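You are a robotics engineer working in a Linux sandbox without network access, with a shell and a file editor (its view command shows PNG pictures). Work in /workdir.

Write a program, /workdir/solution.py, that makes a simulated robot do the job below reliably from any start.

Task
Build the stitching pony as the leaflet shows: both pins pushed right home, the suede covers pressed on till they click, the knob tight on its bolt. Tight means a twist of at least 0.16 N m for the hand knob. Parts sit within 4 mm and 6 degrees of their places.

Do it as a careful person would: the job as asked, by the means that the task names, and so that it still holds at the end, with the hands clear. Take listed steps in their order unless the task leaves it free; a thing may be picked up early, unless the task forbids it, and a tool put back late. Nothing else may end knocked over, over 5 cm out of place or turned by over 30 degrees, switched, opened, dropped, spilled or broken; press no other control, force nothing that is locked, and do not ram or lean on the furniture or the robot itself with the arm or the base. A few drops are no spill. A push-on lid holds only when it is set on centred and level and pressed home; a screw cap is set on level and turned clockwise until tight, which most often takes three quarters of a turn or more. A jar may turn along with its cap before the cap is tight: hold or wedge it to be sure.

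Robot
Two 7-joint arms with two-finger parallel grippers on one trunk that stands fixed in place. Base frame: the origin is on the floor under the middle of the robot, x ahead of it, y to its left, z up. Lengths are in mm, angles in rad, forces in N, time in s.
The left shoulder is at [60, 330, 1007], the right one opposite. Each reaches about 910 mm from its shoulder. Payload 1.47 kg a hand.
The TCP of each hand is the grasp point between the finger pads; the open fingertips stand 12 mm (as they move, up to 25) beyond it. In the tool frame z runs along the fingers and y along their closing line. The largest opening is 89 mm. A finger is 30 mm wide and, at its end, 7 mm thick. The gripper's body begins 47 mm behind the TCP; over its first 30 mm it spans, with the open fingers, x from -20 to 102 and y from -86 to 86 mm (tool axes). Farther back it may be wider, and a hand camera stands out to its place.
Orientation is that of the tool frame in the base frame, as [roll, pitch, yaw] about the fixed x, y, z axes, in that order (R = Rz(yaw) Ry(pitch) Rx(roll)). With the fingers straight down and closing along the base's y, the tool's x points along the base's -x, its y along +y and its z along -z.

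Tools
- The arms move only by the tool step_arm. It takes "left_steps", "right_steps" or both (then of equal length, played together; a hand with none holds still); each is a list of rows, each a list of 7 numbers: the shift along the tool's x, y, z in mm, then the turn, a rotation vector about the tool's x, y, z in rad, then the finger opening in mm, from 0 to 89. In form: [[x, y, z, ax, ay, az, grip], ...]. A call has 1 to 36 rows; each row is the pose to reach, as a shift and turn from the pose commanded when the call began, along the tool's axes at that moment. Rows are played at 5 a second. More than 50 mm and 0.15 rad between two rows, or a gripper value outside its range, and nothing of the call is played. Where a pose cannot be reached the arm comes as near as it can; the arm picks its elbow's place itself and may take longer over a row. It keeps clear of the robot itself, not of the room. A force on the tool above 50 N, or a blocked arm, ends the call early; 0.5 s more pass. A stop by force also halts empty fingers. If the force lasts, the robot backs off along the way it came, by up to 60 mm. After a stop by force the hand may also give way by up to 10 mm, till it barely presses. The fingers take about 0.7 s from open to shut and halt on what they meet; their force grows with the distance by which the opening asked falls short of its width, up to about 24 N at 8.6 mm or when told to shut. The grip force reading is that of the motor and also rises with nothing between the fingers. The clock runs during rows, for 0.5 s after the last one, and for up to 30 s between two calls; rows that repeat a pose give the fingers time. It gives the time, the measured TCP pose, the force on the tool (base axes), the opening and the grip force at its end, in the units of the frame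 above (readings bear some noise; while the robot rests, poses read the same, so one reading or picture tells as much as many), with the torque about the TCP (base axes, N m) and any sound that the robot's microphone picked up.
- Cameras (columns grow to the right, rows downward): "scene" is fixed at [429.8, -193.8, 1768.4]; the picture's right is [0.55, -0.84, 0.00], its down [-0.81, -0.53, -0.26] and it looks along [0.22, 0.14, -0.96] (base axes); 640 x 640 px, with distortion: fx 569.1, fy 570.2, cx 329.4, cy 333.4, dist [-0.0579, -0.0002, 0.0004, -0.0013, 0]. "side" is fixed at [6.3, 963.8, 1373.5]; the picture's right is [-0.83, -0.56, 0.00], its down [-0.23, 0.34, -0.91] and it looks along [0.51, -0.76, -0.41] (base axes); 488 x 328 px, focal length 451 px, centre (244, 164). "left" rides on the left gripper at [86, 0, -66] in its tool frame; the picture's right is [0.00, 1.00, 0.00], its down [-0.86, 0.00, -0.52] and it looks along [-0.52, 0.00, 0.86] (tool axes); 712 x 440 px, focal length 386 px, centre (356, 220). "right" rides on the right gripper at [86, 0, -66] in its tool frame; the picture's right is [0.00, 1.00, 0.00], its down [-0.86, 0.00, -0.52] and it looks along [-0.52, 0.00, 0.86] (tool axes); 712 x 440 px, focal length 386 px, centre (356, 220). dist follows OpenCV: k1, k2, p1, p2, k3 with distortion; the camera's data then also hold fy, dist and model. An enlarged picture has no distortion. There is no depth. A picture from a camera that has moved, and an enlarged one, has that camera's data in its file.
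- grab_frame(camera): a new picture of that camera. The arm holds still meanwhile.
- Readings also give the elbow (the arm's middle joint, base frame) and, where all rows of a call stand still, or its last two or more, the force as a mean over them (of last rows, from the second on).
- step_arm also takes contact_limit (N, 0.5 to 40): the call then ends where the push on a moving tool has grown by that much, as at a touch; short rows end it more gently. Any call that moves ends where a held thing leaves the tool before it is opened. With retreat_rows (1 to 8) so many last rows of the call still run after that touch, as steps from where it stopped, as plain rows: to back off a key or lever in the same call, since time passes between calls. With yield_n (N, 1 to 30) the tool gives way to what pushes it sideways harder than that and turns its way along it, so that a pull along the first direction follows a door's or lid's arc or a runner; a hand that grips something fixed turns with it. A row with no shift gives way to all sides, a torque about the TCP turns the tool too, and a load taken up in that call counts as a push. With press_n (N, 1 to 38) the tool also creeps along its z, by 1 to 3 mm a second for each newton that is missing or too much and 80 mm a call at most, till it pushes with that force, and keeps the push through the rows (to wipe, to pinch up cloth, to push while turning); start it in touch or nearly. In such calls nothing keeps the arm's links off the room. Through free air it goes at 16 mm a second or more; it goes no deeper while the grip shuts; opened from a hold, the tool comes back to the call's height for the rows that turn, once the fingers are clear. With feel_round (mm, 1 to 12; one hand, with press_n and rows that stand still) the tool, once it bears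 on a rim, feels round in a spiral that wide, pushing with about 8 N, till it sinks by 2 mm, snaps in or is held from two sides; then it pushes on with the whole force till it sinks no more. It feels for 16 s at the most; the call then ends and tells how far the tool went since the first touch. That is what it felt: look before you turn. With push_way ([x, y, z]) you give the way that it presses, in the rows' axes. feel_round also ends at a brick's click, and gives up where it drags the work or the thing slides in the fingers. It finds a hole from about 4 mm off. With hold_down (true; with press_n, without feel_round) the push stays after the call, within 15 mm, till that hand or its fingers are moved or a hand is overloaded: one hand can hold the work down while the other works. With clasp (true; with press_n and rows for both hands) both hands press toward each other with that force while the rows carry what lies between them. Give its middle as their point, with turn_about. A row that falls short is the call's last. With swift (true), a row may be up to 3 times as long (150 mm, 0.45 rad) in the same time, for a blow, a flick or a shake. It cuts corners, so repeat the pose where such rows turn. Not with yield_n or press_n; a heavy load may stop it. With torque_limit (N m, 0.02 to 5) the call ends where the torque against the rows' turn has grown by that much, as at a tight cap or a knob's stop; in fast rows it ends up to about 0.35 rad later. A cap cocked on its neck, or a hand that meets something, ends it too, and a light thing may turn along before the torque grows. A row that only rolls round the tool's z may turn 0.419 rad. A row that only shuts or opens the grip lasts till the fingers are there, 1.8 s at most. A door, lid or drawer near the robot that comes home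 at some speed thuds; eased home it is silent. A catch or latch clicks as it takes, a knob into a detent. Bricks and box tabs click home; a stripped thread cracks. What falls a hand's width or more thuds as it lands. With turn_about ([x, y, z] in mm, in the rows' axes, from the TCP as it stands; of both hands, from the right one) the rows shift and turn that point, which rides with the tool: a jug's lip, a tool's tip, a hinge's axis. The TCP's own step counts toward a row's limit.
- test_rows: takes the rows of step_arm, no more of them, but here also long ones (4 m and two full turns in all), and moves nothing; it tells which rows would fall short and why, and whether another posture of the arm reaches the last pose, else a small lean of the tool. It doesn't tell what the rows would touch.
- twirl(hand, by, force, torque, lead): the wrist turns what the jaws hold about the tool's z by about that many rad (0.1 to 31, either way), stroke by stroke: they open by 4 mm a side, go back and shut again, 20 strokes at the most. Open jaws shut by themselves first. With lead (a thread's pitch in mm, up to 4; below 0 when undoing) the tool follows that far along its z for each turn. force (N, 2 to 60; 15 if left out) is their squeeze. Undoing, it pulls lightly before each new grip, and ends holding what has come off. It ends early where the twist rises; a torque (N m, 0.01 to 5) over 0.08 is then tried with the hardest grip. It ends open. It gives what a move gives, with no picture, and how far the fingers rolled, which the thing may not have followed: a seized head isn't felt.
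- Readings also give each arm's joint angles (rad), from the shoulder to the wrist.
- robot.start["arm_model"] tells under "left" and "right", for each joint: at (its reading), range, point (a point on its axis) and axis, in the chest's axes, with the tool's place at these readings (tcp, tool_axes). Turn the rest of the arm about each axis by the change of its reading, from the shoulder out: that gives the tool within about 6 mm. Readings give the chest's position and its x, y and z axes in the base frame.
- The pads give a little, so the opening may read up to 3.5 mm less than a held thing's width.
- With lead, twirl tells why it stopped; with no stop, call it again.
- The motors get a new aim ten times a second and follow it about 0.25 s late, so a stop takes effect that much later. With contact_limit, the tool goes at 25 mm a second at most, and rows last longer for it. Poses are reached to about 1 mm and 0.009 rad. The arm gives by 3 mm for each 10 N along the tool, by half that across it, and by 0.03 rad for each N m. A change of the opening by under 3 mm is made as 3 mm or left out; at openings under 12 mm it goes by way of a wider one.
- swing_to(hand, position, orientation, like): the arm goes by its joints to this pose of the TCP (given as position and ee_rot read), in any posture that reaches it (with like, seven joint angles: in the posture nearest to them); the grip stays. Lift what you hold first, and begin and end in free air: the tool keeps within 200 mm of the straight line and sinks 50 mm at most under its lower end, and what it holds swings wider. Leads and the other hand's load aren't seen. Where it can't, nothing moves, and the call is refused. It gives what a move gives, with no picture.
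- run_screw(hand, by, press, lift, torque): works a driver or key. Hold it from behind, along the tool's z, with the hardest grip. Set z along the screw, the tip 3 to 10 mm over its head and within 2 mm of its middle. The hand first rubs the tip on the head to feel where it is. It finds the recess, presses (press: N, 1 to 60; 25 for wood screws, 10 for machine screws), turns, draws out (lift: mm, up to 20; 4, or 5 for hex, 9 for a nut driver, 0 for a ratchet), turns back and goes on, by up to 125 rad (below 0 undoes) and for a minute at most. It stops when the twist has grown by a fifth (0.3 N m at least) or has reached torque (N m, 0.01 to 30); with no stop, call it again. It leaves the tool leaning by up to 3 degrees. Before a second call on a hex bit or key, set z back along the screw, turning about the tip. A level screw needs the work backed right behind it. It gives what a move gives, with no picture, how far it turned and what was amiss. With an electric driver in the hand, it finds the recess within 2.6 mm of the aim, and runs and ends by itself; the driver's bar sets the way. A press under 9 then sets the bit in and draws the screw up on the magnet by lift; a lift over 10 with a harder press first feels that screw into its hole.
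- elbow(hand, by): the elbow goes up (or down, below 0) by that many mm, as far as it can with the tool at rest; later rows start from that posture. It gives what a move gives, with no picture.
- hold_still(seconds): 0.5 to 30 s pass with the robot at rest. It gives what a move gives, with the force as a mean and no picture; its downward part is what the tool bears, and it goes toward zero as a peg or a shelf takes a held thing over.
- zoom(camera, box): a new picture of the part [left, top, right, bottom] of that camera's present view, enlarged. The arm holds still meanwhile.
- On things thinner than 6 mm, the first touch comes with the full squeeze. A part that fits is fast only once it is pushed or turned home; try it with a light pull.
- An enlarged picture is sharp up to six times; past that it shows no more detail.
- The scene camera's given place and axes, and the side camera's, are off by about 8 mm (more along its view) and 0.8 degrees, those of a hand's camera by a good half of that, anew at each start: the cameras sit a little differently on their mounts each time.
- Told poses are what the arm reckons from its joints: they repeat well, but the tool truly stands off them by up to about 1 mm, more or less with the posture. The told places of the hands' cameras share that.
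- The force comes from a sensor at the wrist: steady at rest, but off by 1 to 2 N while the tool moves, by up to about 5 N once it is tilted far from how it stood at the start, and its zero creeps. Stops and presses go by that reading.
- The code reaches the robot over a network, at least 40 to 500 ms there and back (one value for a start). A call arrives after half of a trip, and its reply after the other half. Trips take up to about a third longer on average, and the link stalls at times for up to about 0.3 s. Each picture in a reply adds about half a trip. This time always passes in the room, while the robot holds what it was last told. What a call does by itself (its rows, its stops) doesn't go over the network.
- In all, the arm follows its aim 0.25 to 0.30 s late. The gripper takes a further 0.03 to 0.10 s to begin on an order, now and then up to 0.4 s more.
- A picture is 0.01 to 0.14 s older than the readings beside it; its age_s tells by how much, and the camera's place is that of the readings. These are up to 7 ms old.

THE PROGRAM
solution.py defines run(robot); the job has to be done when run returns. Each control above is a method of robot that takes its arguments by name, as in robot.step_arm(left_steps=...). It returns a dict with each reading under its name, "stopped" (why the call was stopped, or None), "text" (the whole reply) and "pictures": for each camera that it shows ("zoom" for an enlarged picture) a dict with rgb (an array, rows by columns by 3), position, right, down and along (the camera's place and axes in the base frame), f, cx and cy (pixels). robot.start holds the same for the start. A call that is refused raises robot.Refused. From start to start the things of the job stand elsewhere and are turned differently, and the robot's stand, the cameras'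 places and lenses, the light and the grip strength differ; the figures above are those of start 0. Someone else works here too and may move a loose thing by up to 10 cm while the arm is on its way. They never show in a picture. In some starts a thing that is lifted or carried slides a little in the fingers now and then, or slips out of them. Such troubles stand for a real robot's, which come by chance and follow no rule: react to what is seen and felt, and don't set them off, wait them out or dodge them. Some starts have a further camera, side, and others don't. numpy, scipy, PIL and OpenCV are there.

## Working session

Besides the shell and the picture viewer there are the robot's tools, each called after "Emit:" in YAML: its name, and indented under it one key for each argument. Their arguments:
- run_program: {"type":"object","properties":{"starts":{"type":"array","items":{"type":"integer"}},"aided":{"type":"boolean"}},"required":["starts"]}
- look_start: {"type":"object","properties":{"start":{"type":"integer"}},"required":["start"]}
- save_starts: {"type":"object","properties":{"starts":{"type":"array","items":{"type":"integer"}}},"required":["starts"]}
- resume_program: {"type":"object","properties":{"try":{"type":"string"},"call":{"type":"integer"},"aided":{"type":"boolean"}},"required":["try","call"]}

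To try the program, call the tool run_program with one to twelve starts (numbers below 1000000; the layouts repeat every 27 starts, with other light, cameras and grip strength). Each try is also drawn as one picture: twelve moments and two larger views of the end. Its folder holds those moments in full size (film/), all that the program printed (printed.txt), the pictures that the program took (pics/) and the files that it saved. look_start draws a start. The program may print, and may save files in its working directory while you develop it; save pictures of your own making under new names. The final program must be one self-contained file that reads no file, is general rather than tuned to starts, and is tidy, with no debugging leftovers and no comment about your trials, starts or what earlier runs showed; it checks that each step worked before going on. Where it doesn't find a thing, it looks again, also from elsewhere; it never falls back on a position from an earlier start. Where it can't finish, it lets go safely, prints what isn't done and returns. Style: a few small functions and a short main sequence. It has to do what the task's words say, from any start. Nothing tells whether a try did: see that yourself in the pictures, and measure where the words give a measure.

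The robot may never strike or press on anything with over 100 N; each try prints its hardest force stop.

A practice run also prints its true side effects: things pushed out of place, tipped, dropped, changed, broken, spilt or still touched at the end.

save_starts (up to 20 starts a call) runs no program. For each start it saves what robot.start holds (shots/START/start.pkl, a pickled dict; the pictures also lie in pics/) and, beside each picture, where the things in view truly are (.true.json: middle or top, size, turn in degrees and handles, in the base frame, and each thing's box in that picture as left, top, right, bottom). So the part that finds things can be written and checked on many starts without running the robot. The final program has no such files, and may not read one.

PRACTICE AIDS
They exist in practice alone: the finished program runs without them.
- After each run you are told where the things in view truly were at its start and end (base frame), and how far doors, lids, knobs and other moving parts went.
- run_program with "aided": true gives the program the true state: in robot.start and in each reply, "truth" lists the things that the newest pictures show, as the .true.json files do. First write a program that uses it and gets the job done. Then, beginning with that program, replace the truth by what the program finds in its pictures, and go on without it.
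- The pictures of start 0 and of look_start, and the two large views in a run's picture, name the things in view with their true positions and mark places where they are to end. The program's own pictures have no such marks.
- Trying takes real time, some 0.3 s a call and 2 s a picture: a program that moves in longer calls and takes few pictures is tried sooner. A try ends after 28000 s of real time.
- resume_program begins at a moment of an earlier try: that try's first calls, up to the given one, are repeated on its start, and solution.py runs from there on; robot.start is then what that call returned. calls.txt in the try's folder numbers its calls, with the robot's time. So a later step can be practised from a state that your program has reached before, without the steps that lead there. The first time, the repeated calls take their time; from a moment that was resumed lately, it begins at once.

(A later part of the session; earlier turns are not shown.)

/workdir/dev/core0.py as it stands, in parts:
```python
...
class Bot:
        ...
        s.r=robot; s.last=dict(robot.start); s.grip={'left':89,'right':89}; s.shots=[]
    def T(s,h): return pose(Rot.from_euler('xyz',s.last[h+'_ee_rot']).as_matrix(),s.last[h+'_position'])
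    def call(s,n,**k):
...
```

View /tmp/a.png

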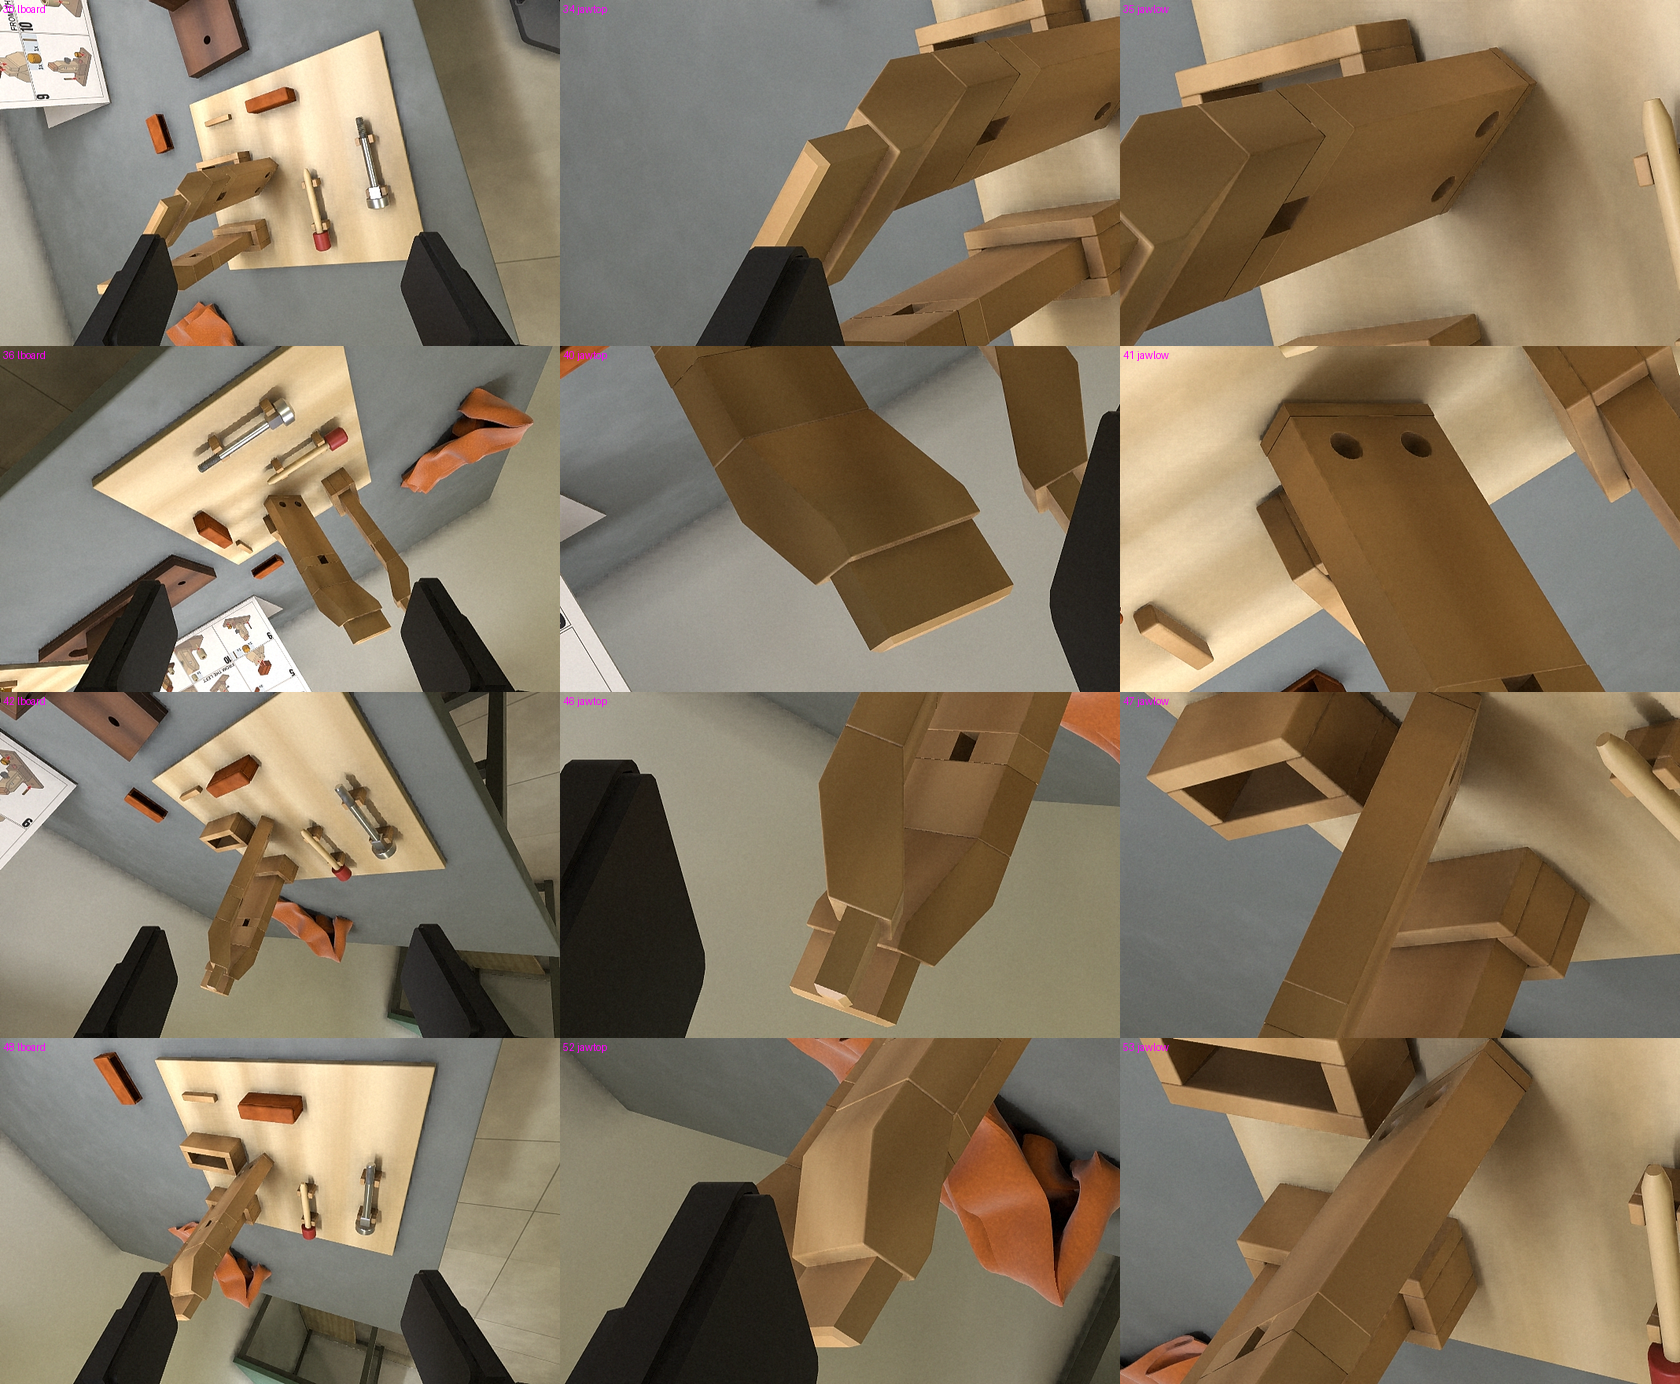

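```bash
mkdir -p /workdir/src && cd /workdir && cat > src/a_geometry.py <<'EOF'
import itertools

import cv2
import numpy as np
from scipy.ndimage import distance_transform_edt, map_coordinates
from scipy.spatial import ConvexHull
from scipy.spatial.transform import Rotation

# ---------------------------------------------------------------- geometry

X, Y, Z = np.eye(3)
rad = np.radians
norm = np.linalg.norm


def unit(v):
    v = np.asarray(v, float)
    return v / np.maximum(norm(v, axis=-1, keepdims=True), 1e-12)


def pose(R=np.eye(3), p=(0, 0, 0)):
    T = np.eye(4)
    T[:3, :3], T[:3, 3] = R, p
    return T


def shift(*p):
    return pose(p=np.ravel(p))


def turn(vector, about=(0, 0, 0)):
    R = Rotation.from_rotvec(vector).as_matrix()
    return pose(R, about - R @ about)


def inv(T):
    return pose(T[:3, :3].T, -T[:3, :3].T @ T[:3, 3])


def apply(T, points):
    return np.asarray(points) @ T[:3, :3].T + T[:3, 3]


def rotvec(T):
    return Rotation.from_matrix(T[:3, :3]).as_rotvec()


def frame(z, x, p=(0, 0, 0)):
    """The pose at p with this z axis and its x axis as near to x as can be."""
    z = unit(z)
    y = unit(np.cross(z, np.asarray(x) + [1e-7, 2e-7, 3e-7]))
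    return pose(np.c_[np.cross(y, z), y, z], p)


def blend(A, B, share):
    D = inv(A) @ B
    return A @ pose(turn(rotvec(D) * share)[:3, :3], D[:3, 3] * share)


def box(xs, ys, zs):
    return np.array(list(itertools.product(xs, ys, zs)), float)


def ring(radius, z, sides=24):
    a = np.arange(sides) * 2 * np.pi / sides
    return np.c_[radius * np.cos(a), radius * np.sin(a), np.full(sides, z)]


def lathe(*profile):
    return np.vstack([ring(radius, z) for radius, z in profile])


def prism(profile, half):
    return np.array([(x, y, z) for x, z in profile for y in (-half, half)], float)


class Shape:
    """A union of convex solids, with marks (outlines of holes) on their faces."""

    def __init__(self, solids, marks=(), step=3.0):
        self.hulls = [ConvexHull(s) for s in solids]
        self.planes = [np.unique(h.equations.round(5), axis=0) for h in self.hulls]
        self.corners = np.vstack(solids)
        self.low, self.high = self.corners.min(0), self.corners.max(0)
        self.middle, self.radius = (self.low + self.high) / 2, norm(self.high - self.low) / 2
        lines = [line for hull in self.hulls for line in self._hull_lines(hull)]
        edges = self._real(self._sample(lines, step))
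        lines = [(a, b, n, n, 1) for loop, n in marks for a, b in zip(loop, np.roll(loop, 1, 0))]
        self.edges = np.vstack([edges, self._sample(lines, step / 2)]) if marks else edges
        skin = np.vstack([self._skin(hull, max(step, 4.0)) for hull in self.hulls])
        skin = skin[self.distance(skin) > -0.3]
        self.skin = skin[np.unique((skin / max(step, 4.0)).round(), axis=0, return_index=True)[1]]

    @staticmethod
    def _hull_lines(hull):
        for i, others in enumerate(hull.neighbors):
            for k, j in enumerate(others):
                n, m = hull.equations[i, :3], hull.equations[j, :3]
                if j > i and n @ m < 0.9999:
                    yield (*hull.points[np.delete(hull.simplices[i], k)], n, m, n @ m < 0.9)

    @staticmethod
    def _sample(lines, step):
        """Rows of point, tangent, the normals on both sides, and whether the edge is sharp."""
        rows = []
        for a, b, n, m, sharp in lines:
            count = max(1, round(norm(b - a) / step))
            rows += [np.r_[a + (b - a) * (k + 0.5) / count, unit(b - a), n, m, sharp] for k in range(count)]
        return np.array(rows)

    def _real(self, edges):
        """Leave out the seams where two solids meet flush."""
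        p, n, m = edges[:, :3], edges[:, 6:9], edges[:, 9:12]
        cos = (n * m).sum(1, keepdims=True)
        shut_n = self.distance(p + 0.1 * n - 0.3 * unit(m - cos * n)) < 0
        shut_m = self.distance(p + 0.1 * m - 0.3 * unit(n - cos * m)) < 0
        hollow = self.distance(p + 0.3 * unit(n + m)) < 0
        return edges[~(shut_n | shut_m) | (hollow & (shut_n != shut_m))]

    @staticmethod
    def _skin(hull, step):
        points = []
        for a, b, c in hull.points[hull.simplices]:
            n = int(max(norm(b - a), norm(c - a), norm(c - b)) / step) + 1
            u, v = np.triu_indices(n + 1)
            points.append(a + np.outer(u / n, b - a) + np.outer(1 - v / n, c - a))
        return np.vstack(points)

    def distance(self, points):
        """A lower bound on the distance from the shape, below zero inside it."""
        return np.min([(planes[:, :3] @ points.T + planes[:, 3:]).max(0) for planes in self.planes], axis=0)

    def hides(self, points, eye, margin=-0.25):
        """Whether the shape, grown by the margin, lies between each point and the eye."""
        hidden = np.zeros(len(points), bool)
        for planes in self.planes:
            a = planes[:, :3] @ points.T + planes[:, 3:] - margin
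            b = (planes[:, :3] @ eye + planes[:, 3] - margin)[:, None]
            t = a / np.where(np.abs(a - b) < 1e-9, 1e-9, a - b)
            enter = np.where((a > 0) & (b <= 0), t, 0).max(0)
            leave = np.where((a <= 0) & (b > 0), t, 1).min(0)
            hidden |= (enter < leave) & ~((a > 0) & (b > 0)).any(0)
        return hidden

    def outline(self, eye):
        """The edge samples that show from the eye."""
        e = self.edges
        sight = unit(eye - e[:, :3])
        a, b = (sight * e[:, 6:9]).sum(1), (sight * e[:, 9:12]).sum(1)
        e = e[((a > 0) != (b > 0)) | ((e[:, 12] > 0) & (np.minimum(a, b) > 0.12))]
        return e[~self.hides(e[:, :3], eye)]
EOF
cat > dev/fit0.py <<'EOF'
import sys,pickle
exec(open('/workdir/src/a_geometry.py').read())
np.set_printoptions(precision=2,suppress=True,linewidth=170)
FIX={k:np.eye(4) for k in('left','right','scene','side')}
class View:
    def __init__(s,p):
        s.cam=p['cam']; s.rgb=p['rgb']; s.f=p['f']; s.c=np.array([p['cx'],p['cy']])-0.5; s.p=p
        s.told=pose(Rotation.from_matrix(np.c_[p['right'],p['down'],p['along']]).as_matrix(),p['position'])
        s.levels=[cv2.GaussianBlur(np.log(s.rgb.astype(np.float32)+25),(0,0),0.7)]
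        for k in range(3): s.levels.append(cv2.pyrDown(s.levels[-1]))
        s.own=np.eye(4)
    @property
    def T(s): return s.told@FIX[s.cam]@s.own
    def project(s,P):
        Q=apply(inv(s.T),P); return s.f*Q[...,:2]/np.maximum(Q[...,2:],1)+s.c,Q[...,2]
    def ray(s,uv):
        return unit(np.r_[(np.array(uv)-s.c)/s.f,1])@s.T[:3,:3].T
def measure(v,shape,T,mm,others=()):
    eye=v.T[:3,3]; e=shape.outline(apply(inv(T),eye)); P=apply(T,e[:,:3]); uv,z=v.project(P)
    H,W=v.rgb.shape[:2]; ok=(uv>4).all(1)&(uv<[W-5,H-5]).all(1)&(z>20)
    for s,S in others: ok&=~s.hides(apply(inv(S),P),apply(inv(S),eye),1.0)
    e,P,uv,z=e[ok],P[ok],uv[ok],z[ok]
    if len(e)<3: return None
    t=unit(v.project(P+e[:,3:6]@T[:3,:3].T*0.1)[0]-uv); n=t[:,::-1]*[1,-1]
    R=max(2.5,mm*v.f/np.median(z)); lev=int(np.clip(np.log2(R/6),0,3)); k=2**lev; m=int(R/k*2)+3
    s=np.arange(-m,m+1)*0.5
    prof=sum(cv2.remap(v.levels[lev],(uv[:,None,:]/k+s[None,:,None]*n[:,None,:]+o*t[:,None,:]).astype(np.float32),None,cv2.INTER_CUBIC,borderMode=cv2.BORDER_REPLICATE) for o in(-1.5,0,1.5))/3
    g=norm(prof[:,2:]-prof[:,:-2],axis=2); s=s[1:-1]
    peak=(g[:,1:-1]>=g[:,2:])&(g[:,1:-1]>g[:,:-2])
    sc=peak*np.sqrt(g[:,1:-1])*np.exp(-0.5*(s[1:-1]*k/R*1.5)**2); i=sc.argmax(1)+1; r=np.arange(len(i))
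    a,b,c=g[r,i-1],g[r,i],g[r,i+1]; off=(s[i]+0.25*np.clip((a-c)/np.minimum(a-2*b+c,-1e-6),-1,1))*k
    w=np.clip((b-0.02)/0.06,0,1)*(sc.max(1)>0)
    G=np.c_[n,-((uv-v.c)*n).sum(1)/v.f]@v.T[:3,:3].T
    return P,G,off*z/v.f,w,e,z/v.f
def fit(items,views,mms,prior=None,cams=(),others=(),own=None):
    """items: list of [shape,T,sigma6]"""
    for mm in mms:
        n=6*len(items)+6*len(cams)+(6*len(views) if own is not None else 0); Js=[];rs=[];ws=[]
        for vi,v in enumerate(views):
            for k,(sh,T,sg) in enumerate(items):
                m=measure(v,sh,T,mm,list(others)+[(a,b) for j,(a,b,_) in enumerate(items) if j!=k])
                if m is None: continue
                P,G,r,w,e,px=m; J=np.zeros((len(P),n))
                J[:,6*k:6*k+6]=np.c_[np.cross(P-apply(T,sh.middle),G),G]
                Jc=-np.c_[np.cross(P-v.T[:3,3],G)@v.T[:3,:3],G@v.T[:3,:3]]
                if v.cam in cams: o=6*len(items)+6*cams.index(v.cam); J[:,o:o+6]=Jc
                if own is not None: o=6*len(items)+6*len(cams)+6*vi; J[:,o:o+6]=Jc
                Js.append(J);rs.append(r);ws.append(w/(0.2**2+px**2)*0.1)
        J=np.vstack(Js);r=np.concatenate(rs);w=np.concatenate(ws)
        sg=np.r_[np.concatenate([i[2] for i in items]),np.tile([.01]*3+[5]*3,len(cams)),np.tile(own,len(views)) if own is not None else []]
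        x0=np.r_[np.zeros(6*len(items)),np.ravel([np.r_[rotvec(FIX[c]),FIX[c][:3,3]] for c in cams]),np.ravel([np.r_[rotvec(v.own),v.own[:3,3]] for v in views]) if own is not None else []]
        x=np.zeros(n)
        for sc in (1,.6,.4,.25,.25):
            ww=w/(1+((r-J@x)/(mm*sc))**2)**2
            x=np.linalg.solve(J.T@(J*ww[:,None])+np.diag(sg**-2.),J.T@(ww*r)-x0/sg**2)
        for k,it in enumerate(items): it[1]=shift(x[6*k+3:6*k+6])@turn(x[6*k:6*k+3],apply(it[1],it[0].middle))@it[1]
        for k,c in enumerate(cams): o=6*len(items)+6*k; FIX[c]=FIX[c]@shift(x[o+3:o+6])@turn(x[o:o+3])
        if own is not None:
            for k,v in enumerate(views): o=6*len(items)+6*len(cams)+6*k; v.own=v.own@shift(x[o+3:o+6])@turn(x[o:o+3])
    return np.median(np.abs(r-J@x)[w>0])
def draw(views,items,cols=2,w=712,out='/tmp/a.png'):
    ims=[]
    for v in views:
        k=w/v.rgb.shape[1]; im=cv2.resize(np.clip(255*(v.rgb/255.)**0.7,0,255).astype(np.uint8),None,fx=k,fy=k,interpolation=cv2.INTER_CUBIC)
        for sh,T,*_ in items:
            uv,z=v.project(apply(T,sh.outline(apply(inv(T),v.T[:3,3]))[:,:3]))
            for u in (uv+.5)*k-.5:
                if abs(u).max()<5000: cv2.circle(im,(int(u[0]*16),int(u[1]*16)),12,(0,255,0),-1,cv2.LINE_AA,4)
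        ims.append(im)
    h=max(i.shape[0] for i in ims); W=np.zeros((h*((len(ims)+cols-1)//cols),cols*w,3),np.uint8)
    for k,i in enumerate(ims): W[(k//cols)*h:(k//cols)*h+i.shape[0],(k%cols)*w:(k%cols+1)*w]=i
    cv2.imwrite(out,W[...,::-1])
def fit_shape(make,par,T,views,mms,sig,others=()):
    """shape parameters by finite differences on the solids' planes"""
    par=dict(par); keys=list(par)
    for mm in mms:
        sh=make(**par); var=[]
        for k in keys:
            s2=make(**{**par,k:par[k]+0.02}); var.append(s2.edges)
        from scipy.spatial import cKDTree
        trees=[cKDTree(np.c_[e[:,:3],np.abs(e[:,3:6])*3]) for e in var]; Js=[];rs=[];ws=[]
        for v in views:
            m=measure(v,sh,T,mm,others)
            if m is None: continue
            P,G,r,w,e,px=m; Gl=G@T[:3,:3]; cols=[]
            for t,ee in zip(trees,var):
                d,i=t.query(np.c_[e[:,:3],np.abs(e[:,3:6])*3]); D=ee[i,:3]-e[:,:3]; D-=e[:,3:6]*(D*e[:,3:6]).sum(1,keepdims=True); D[norm(D,axis=1)>0.1]=0
                cols.append((D*Gl).sum(1)/0.02)
            Js.append(np.c_[np.cross(P-apply(T,sh.middle),G),G,np.array(cols).T]);rs.append(r);ws.append(w/(0.2**2+px**2)*.1)
        J=np.vstack(Js);r=np.concatenate(rs);w=np.concatenate(ws); sg=np.r_[sig,np.full(len(keys),1.5)]; x=np.zeros(len(sg))
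        for sc in (1,.6,.4,.25,.25):
            ww=w/(1+((r-J@x)/(mm*sc))**2)**2; x=np.linalg.solve(J.T@(J*ww[:,None])+np.diag(sg**-2.),J.T@(ww*r))
        T=shift(x[3:6])@turn(x[:3],apply(T,sh.middle))@T
        for k,d in zip(keys,x[6:]): par[k]+=d
    print({k:round(float(v),2) for k,v in par.items()},'pos',T[:3,3],'rot',np.degrees(rotvec(T)),'res',np.median(np.abs(r-J@x)[w>0]).round(3))
    return par,T
def face(loop,T): return apply(T,loop),T[:3,2]
FLAT=np.array([1e-5,1e-5,.05,5,5,1e-3]); FREE=np.array([.05,.05,.05,5,5,5])
EOF
cat > /tmp/m1.py <<'EOF'
exec(open('/workdir/dev/fit0.py').read())
S=pickle.load(open('/workdir/runs/005_start17/shots.pkl','rb'))
def base(t=18,ox=43,oy=37,ix=31,iy=25.5,px=-98,pr=5,wx=96,wr=19,hz=36,hy=12,hr=4.5,top=58,L=130,Wd=45):
    return Shape([box((-L,L),(-Wd,Wd),(0,t)),box((-ox,ox),(iy,oy),(t,top)),box((-ox,ox),(-iy,-oy),(t,top)),box((ix,ox),(-iy,iy),(t,top)),box((-ix,-ox),(-iy,iy),(t,top))],
      [face(ring(pr,0),shift(px,0,t)),face(ring(wr,0),shift(wx,0,t)),face(ring(hr,0),frame(X,Y,[ox,-hy,hz])),face(ring(hr,0),frame(-X,Y,[-ox,hy,hz])),face(ring(hr,0),frame(-X,Y,[ix,-hy,hz])),face(ring(hr,0),frame(X,Y,[-ix,hy,hz]))])
V=[View(p) for p in S if p['tag']=='base']
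V+=[]
it=[[base(),shift(715,-50,740)@turn(-Z*np.pi/2),FLAT]]
print(fit(it,V,[8,6,4,3,2,2],cams=['left','right']))
for c in FIX: print(c,np.degrees(rotvec(FIX[c])),FIX[c][:3,3])
par=dict(t=18,ox=43,oy=37,ix=31,iy=25.5,px=-98,pr=5,wx=96,wr=19,hz=36,hy=12,hr=4.5,top=58)
for k in range(3):
    par,T=fit_shape(base,par,it[0][1],V,[3,2,1.5] if k==0 else [1,1],FLAT); it=[[base(**par),T,FLAT]]
    print(fit(it,V,[2,1,1],cams=['left','right']))
for c in FIX: print(c,np.degrees(rotvec(FIX[c])),FIX[c][:3,3])
draw([V[i] for i in (1,2,3,7)],it)
EOF
time python3 /tmp/m1.py
```

```text
0.3986969339566723
left [-0.15  0.02  0.21] [-3.77  0.55 -2.36]
right [-0.48 -0.24 -0.53] [0.48 4.58 3.3 ]
scene [0. 0. 0.] [0. 0. 0.]
side [0. 0. 0.] [0. 0. 0.]
{'t': 18.12, 'ox': 43.3, 'oy': 37.65, 'ix': 31.48, 'iy': 25.12, 'px': -98.94, 'pr': 4.7, 'wx': 99.87, 'wr': 18.89, 'hz': 35.0, 'hy': 12.27, 'hr': 3.6, 'top': 57.51} pos [716.18 -48.35 740.  ] rot [ -0.     0.   -89.73] res 0.257
0.20817773311331167
{'t': 17.96, 'ox': 43.47, 'oy': 37.74, 'ix': 31.59, 'iy': 25.14, 'px': -99.46, 'pr': 4.91, 'wx': 100.15, 'wr': 18.95, 'hz': 34.74, 'hy': 12.23, 'hr': 3.36, 'top': 57.47} pos [716.38 -48.25 740.  ] rot [  0.    -0.   -89.81] res 0.191
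0.18974284695349783
{'t': 17.86, 'ox': 43.5, 'oy': 37.79, 'ix': 31.63, 'iy': 25.17, 'px': -99.62, 'pr': 5.02, 'wx': 100.25, 'wr': 18.99, 'hz': 34.68, 'hy': 12.04, 'hr': 3.25, 'top': 57.46} pos [716.48 -48.28 740.  ] rot [  0.    -0.   -89.91] res 0.176
0.1791340321501911
left [-0.34 -0.19  0.4 ] [-2.79 -0.42 -3.16]
right [-0.43 -0.23 -0.33] [0.78 4.66 2.06]
scene [0. 0. 0.] [0. 0. 0.]
side [0. 0. 0.] [0. 0. 0.]
real	0m9.454s
user	0m9.677s
sys	0m0.412s
```

View /tmp/a.png

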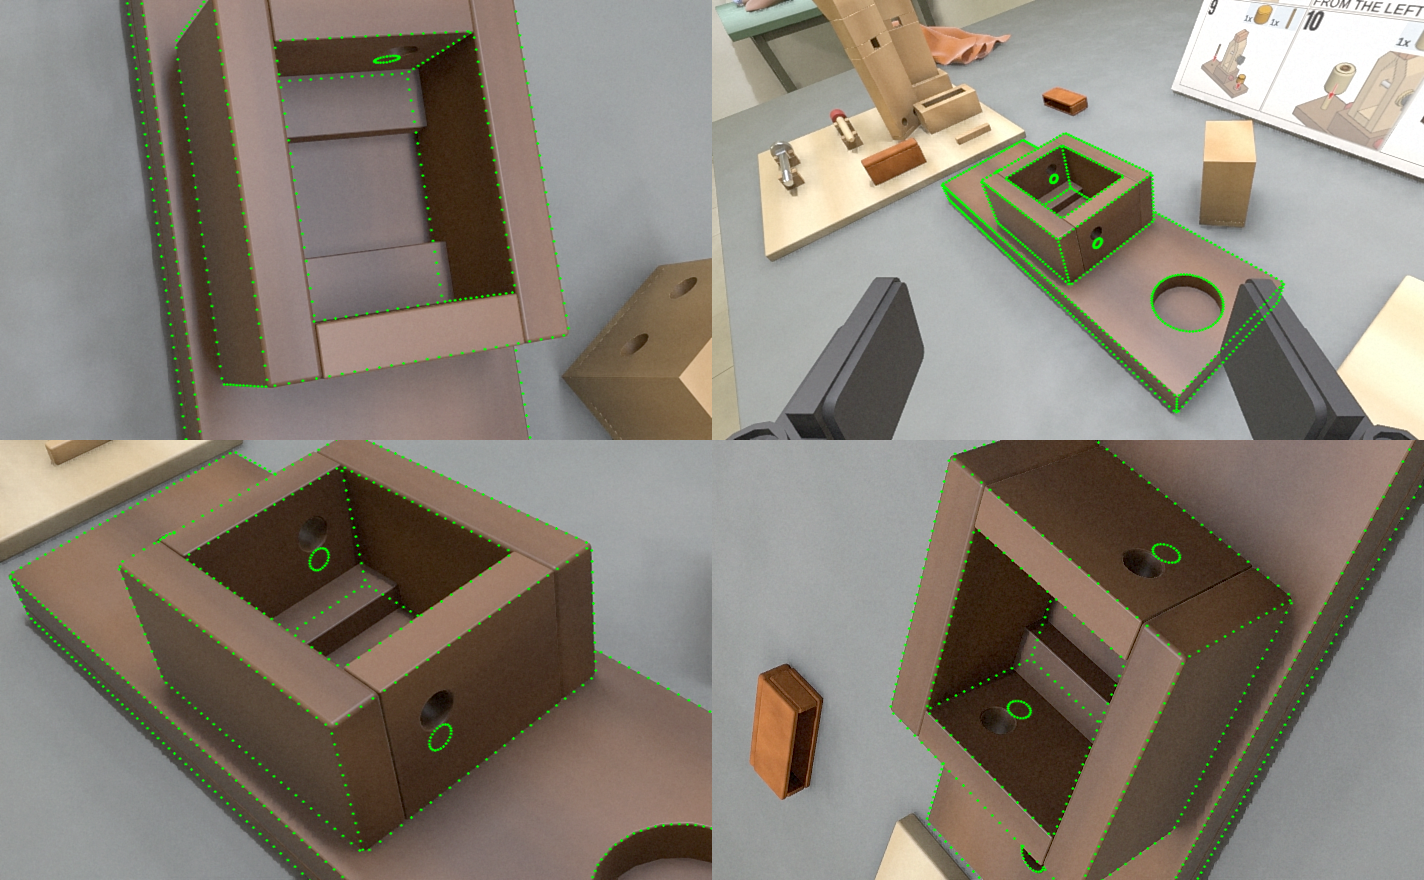

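```bash
cd /workdir; cat > /tmp/m1.py <<'EOF'
exec(open('/workdir/dev/fit0.py').read())
S=pickle.load(open('/workdir/runs/005_start17/shots.pkl','rb'))
def base(t=18,ox=43,oy=37,ix=31,iy=25.5,px=-98,pr=5,wx=96,wr=19,hz=36,hy=12,hr=4.5,top=58,L=130,Wd=45,lx=15.5,lz=25,wd=9):
    return Shape([box((-L,L),(-Wd,Wd),(0,t)),box((-ox,ox),(iy,oy),(t,top)),box((-ox,ox),(-iy,-oy),(t,top)),box((ix,ox),(-iy,iy),(t,top)),box((-ix,-ox),(-iy,iy),(t,top)),box((lx,ix),(-iy,iy),(t,lz)),box((-lx,-ix),(-iy,iy),(t,lz))],
      [face(ring(pr,0),shift(px,0,t)),face(ring(wr,0),shift(wx,0,t)),face(ring(hr,0),frame(X,Y,[ox,-hy,hz])),face(ring(hr,0),frame(-X,Y,[-ox,hy,hz])),face(ring(hr,0),frame(-X,Y,[ix,-hy,hz])),face(ring(hr,0),frame(X,Y,[-ix,hy,hz]))])
V=[View(p) for p in S if p['tag']=='base']
par=dict(t=18,ox=43.5,oy=37.6,ix=31.5,iy=25.5,px=-100,pr=5,wx=100,wr=19,hz=44,hy=12.5,hr=4.7,top=58,lx=15.5,lz=25,Wd=45)
it=[[base(**par),shift(715,-50,740)@turn(-Z*np.pi/2),FLAT]]
OWN=np.array([.002]*3+[.5]*3)
print(fit(it,V,[8,6,4,3,2,2],cams=['left','right']))
for k in range(4):
    par,T=fit_shape(base,par,it[0][1],V,[2,1.5] if k==0 else [1,1],FLAT); it=[[base(**par),T,FLAT]]
    print(fit(it,V,[1,1],cams=['left','right'],own=OWN))
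for c in FIX: print(c,np.degrees(rotvec(FIX[c])),FIX[c][:3,3])
for v in V: print(np.degrees(rotvec(v.own)),v.own[:3,3])
pickle.dump(FIX,open('/tmp/fix17.pkl','wb'))
draw([V[i] for i in (1,3,5,7)],it)
EOF
time python3 /tmp/m1.py
```

```text
0.21573942326953455
{'t': 18.02, 'ox': 43.45, 'oy': 37.8, 'ix': 31.63, 'iy': 25.26, 'px': -99.9, 'pr': 5.0, 'wx': 100.28, 'wr': 19.02, 'hz': 43.1, 'hy': 11.83, 'hr': 4.75, 'top': 57.85, 'lx': 15.37, 'lz': 25.64, 'Wd': 44.88} pos [716.19 -48.52 740.  ] rot [  0.    -0.   -89.88] res 0.182
0.12763301684806744
{'t': 18.01, 'ox': 43.49, 'oy': 37.78, 'ix': 31.68, 'iy': 25.29, 'px': -99.95, 'pr': 5.07, 'wx': 100.24, 'wr': 18.95, 'hz': 42.85, 'hy': 11.91, 'hr': 4.91, 'top': 57.83, 'lx': 15.42, 'lz': 25.71, 'Wd': 44.85} pos [715.88 -48.46 740.  ] rot [  0.    -0.   -90.04] res 0.124
0.12363410264966339
{'t': 18.0, 'ox': 43.49, 'oy': 37.78, 'ix': 31.7, 'iy': 25.29, 'px': -99.97, 'pr': 5.1, 'wx': 100.23, 'wr': 18.93, 'hz': 42.83, 'hy': 11.96, 'hr': 4.93, 'top': 57.8, 'lx': 15.45, 'lz': 25.7, 'Wd': 44.84} pos [715.93 -48.46 740.  ] rot [  0.    -0.   -90.07] res 0.124
0.12386677723421889
{'t': 17.98, 'ox': 43.48, 'oy': 37.79, 'ix': 31.71, 'iy': 25.29, 'px': -99.98, 'pr': 5.11, 'wx': 100.23, 'wr': 18.93, 'hz': 42.81, 'hy': 11.96, 'hr': 4.93, 'top': 57.78, 'lx': 15.5, 'lz': 25.65, 'Wd': 44.84} pos [715.96 -48.45 740.  ] rot [  0.    -0.   -90.08] res 0.123
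0.12371986159918308
left [-0.27 -0.2   0.53] [-2.6   0.05 -3.68]
right [-0.35 -0.1  -0.22] [-0.23  5.05  1.66]
scene [0. 0. 0.] [0. 0. 0.]
side [0. 0. 0.] [0. 0. 0.]
[ 0.03 -0.01  0.  ] [-0.05 -0.09 -0.02]
[ 0.03 -0.01  0.  ] [ 0.1  -0.07 -0.15]
[-0.    0.01  0.  ] [-0.01  0.   -0.01]
[-0.03  0.02  0.02] [0.04 0.02 0.06]
[-0.02 -0.   -0.02] [0.03 0.11 0.06]
[-0.01 -0.02 -0.03] [-0.11  0.08  0.09]
[-0.04  0.01  0.01] [0.04 0.16 0.05]
[-0.03  0.01  0.02] [-0.07  0.   -0.12]
[ 0.03 -0.01 -0.  ] [-0.02 -0.11 -0.02]
[ 0.04 -0.01 -0.  ] [ 0.03 -0.05  0.05]
real	0m13.338s
user	0m23.455s
sys	0m0.288s
```

View /tmp/a.png

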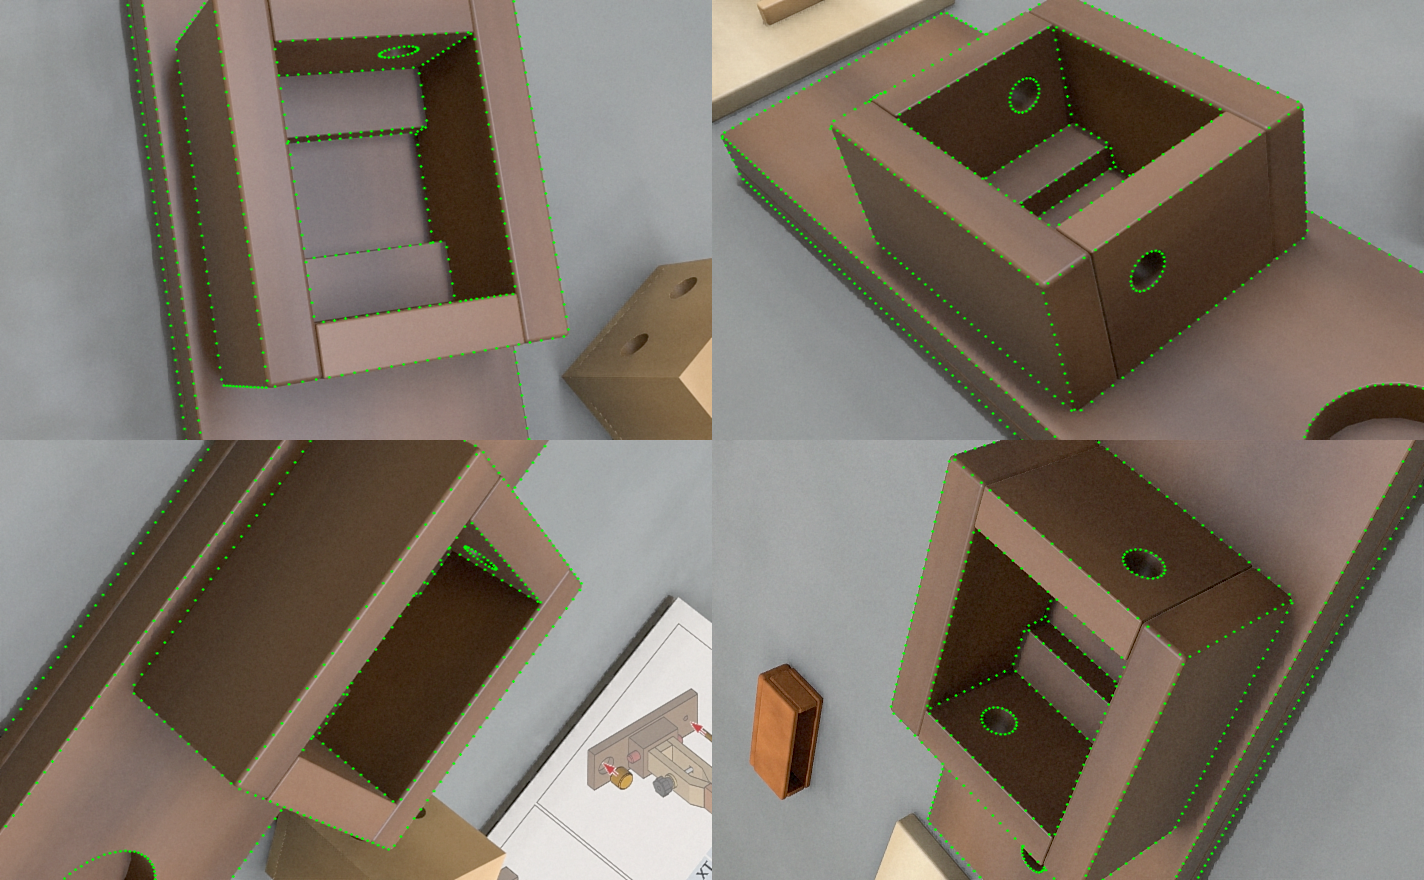

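```bash
cd /workdir; cat > /tmp/m2.py <<'EOF'
exec(open('/workdir/dev/fit0.py').read())
S=pickle.load(open('/workdir/runs/005_start17/shots.pkl','rb')); FIX.update(pickle.load(open('/tmp/fix17.pkl','rb')))
def jaw(h=7.5,w=25,z1=125,xa=22.5,za=152,xb=7.5,zb=170,zc=140,tx=15,th=4.5,tw=22,top=190,ch=3,hz=17,hy=12,hr=5,sz=105,sh=6,sw=6,z2=125):
    return Shape([prism([(-h,0),(h,0),(h,z1),(-h,z1)],w),prism([(-h,z1),(h,z1),(xa,za),(xa,zb),(xb,zb),(-h,zc)],w),
       prism([(tx-th,zb),(tx+th,zb),(tx+th,top-ch),(tx+th-ch*.7,top),(tx-th+ch*.7,top),(tx-th,top-ch)],tw)],
      [face(ring(hr,0),frame(s*X,Y,[s*h,k*hy,hz])) for s in(1,-1) for k in(1,-1)]+[face(np.array([[-sw,-sh,0],[sw,-sh,0],[sw,sh,0],[-sw,sh,0.]]),frame(s*X,Y,[s*h,0,sz])) for s in(1,-1)])
V=[View(p) for p in S if p['tag'] in('jawtop','jawlow','lboard')]
par=dict(h=7.5,w=25,z1=125,xa=22.5,za=152,xb=7.5,zb=170,zc=140,tx=15,th=4.5,tw=22,top=190,hz=17,hy=12,hr=5,sz=105,sh=6,sw=6)
T=shift(695,243,749)@turn(Z*rad(125))@shift(-7.5,0,0)
it=[[jaw(**par),T,FLAT]]
print(fit(it,V,[4,3,2]))
for k in range(2):
    par,T=fit_shape(jaw,par,it[0][1],V,[5,4,3] if k==0 else [2,1.5,1],FLAT); it=[[jaw(**par),T,FLAT]]
draw([V[i] for i in (3,4,5,6,7,10)],it,3,600)
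EOF
time python3 /tmp/m2.py
```

```text
0.377656461476491
{'h': 7.86, 'w': 24.97, 'z1': 130.11, 'xa': 21.43, 'za': 160.66, 'xb': 5.77, 'zb': 170.73, 'zc': 145.94, 'tx': 14.85, 'th': 4.54, 'tw': 24.42, 'top': 188.74, 'hz': 17.78, 'hy': 12.14, 'hr': 4.42, 'sz': 102.95, 'sh': 0.08, 'sw': 4.64} pos [699.88 238.41 749.  ] rot [ -0.    -0.   125.19] res 0.291
{'h': 7.89, 'w': 25.08, 'z1': 130.4, 'xa': 21.84, 'za': 162.91, 'xb': 5.73, 'zb': 170.6, 'zc': 146.36, 'tx': 14.88, 'th': 4.28, 'tw': 24.65, 'top': 188.69, 'hz': 17.83, 'hy': 12.02, 'hr': 4.8, 'sz': 102.52, 'sh': -0.0, 'sw': 4.74} pos [700.02 238.45 749.  ] rot [ -0.    -0.   125.19] res 0.218
real	0m4.636s
user	0m5.002s
sys	0m0.198s
```

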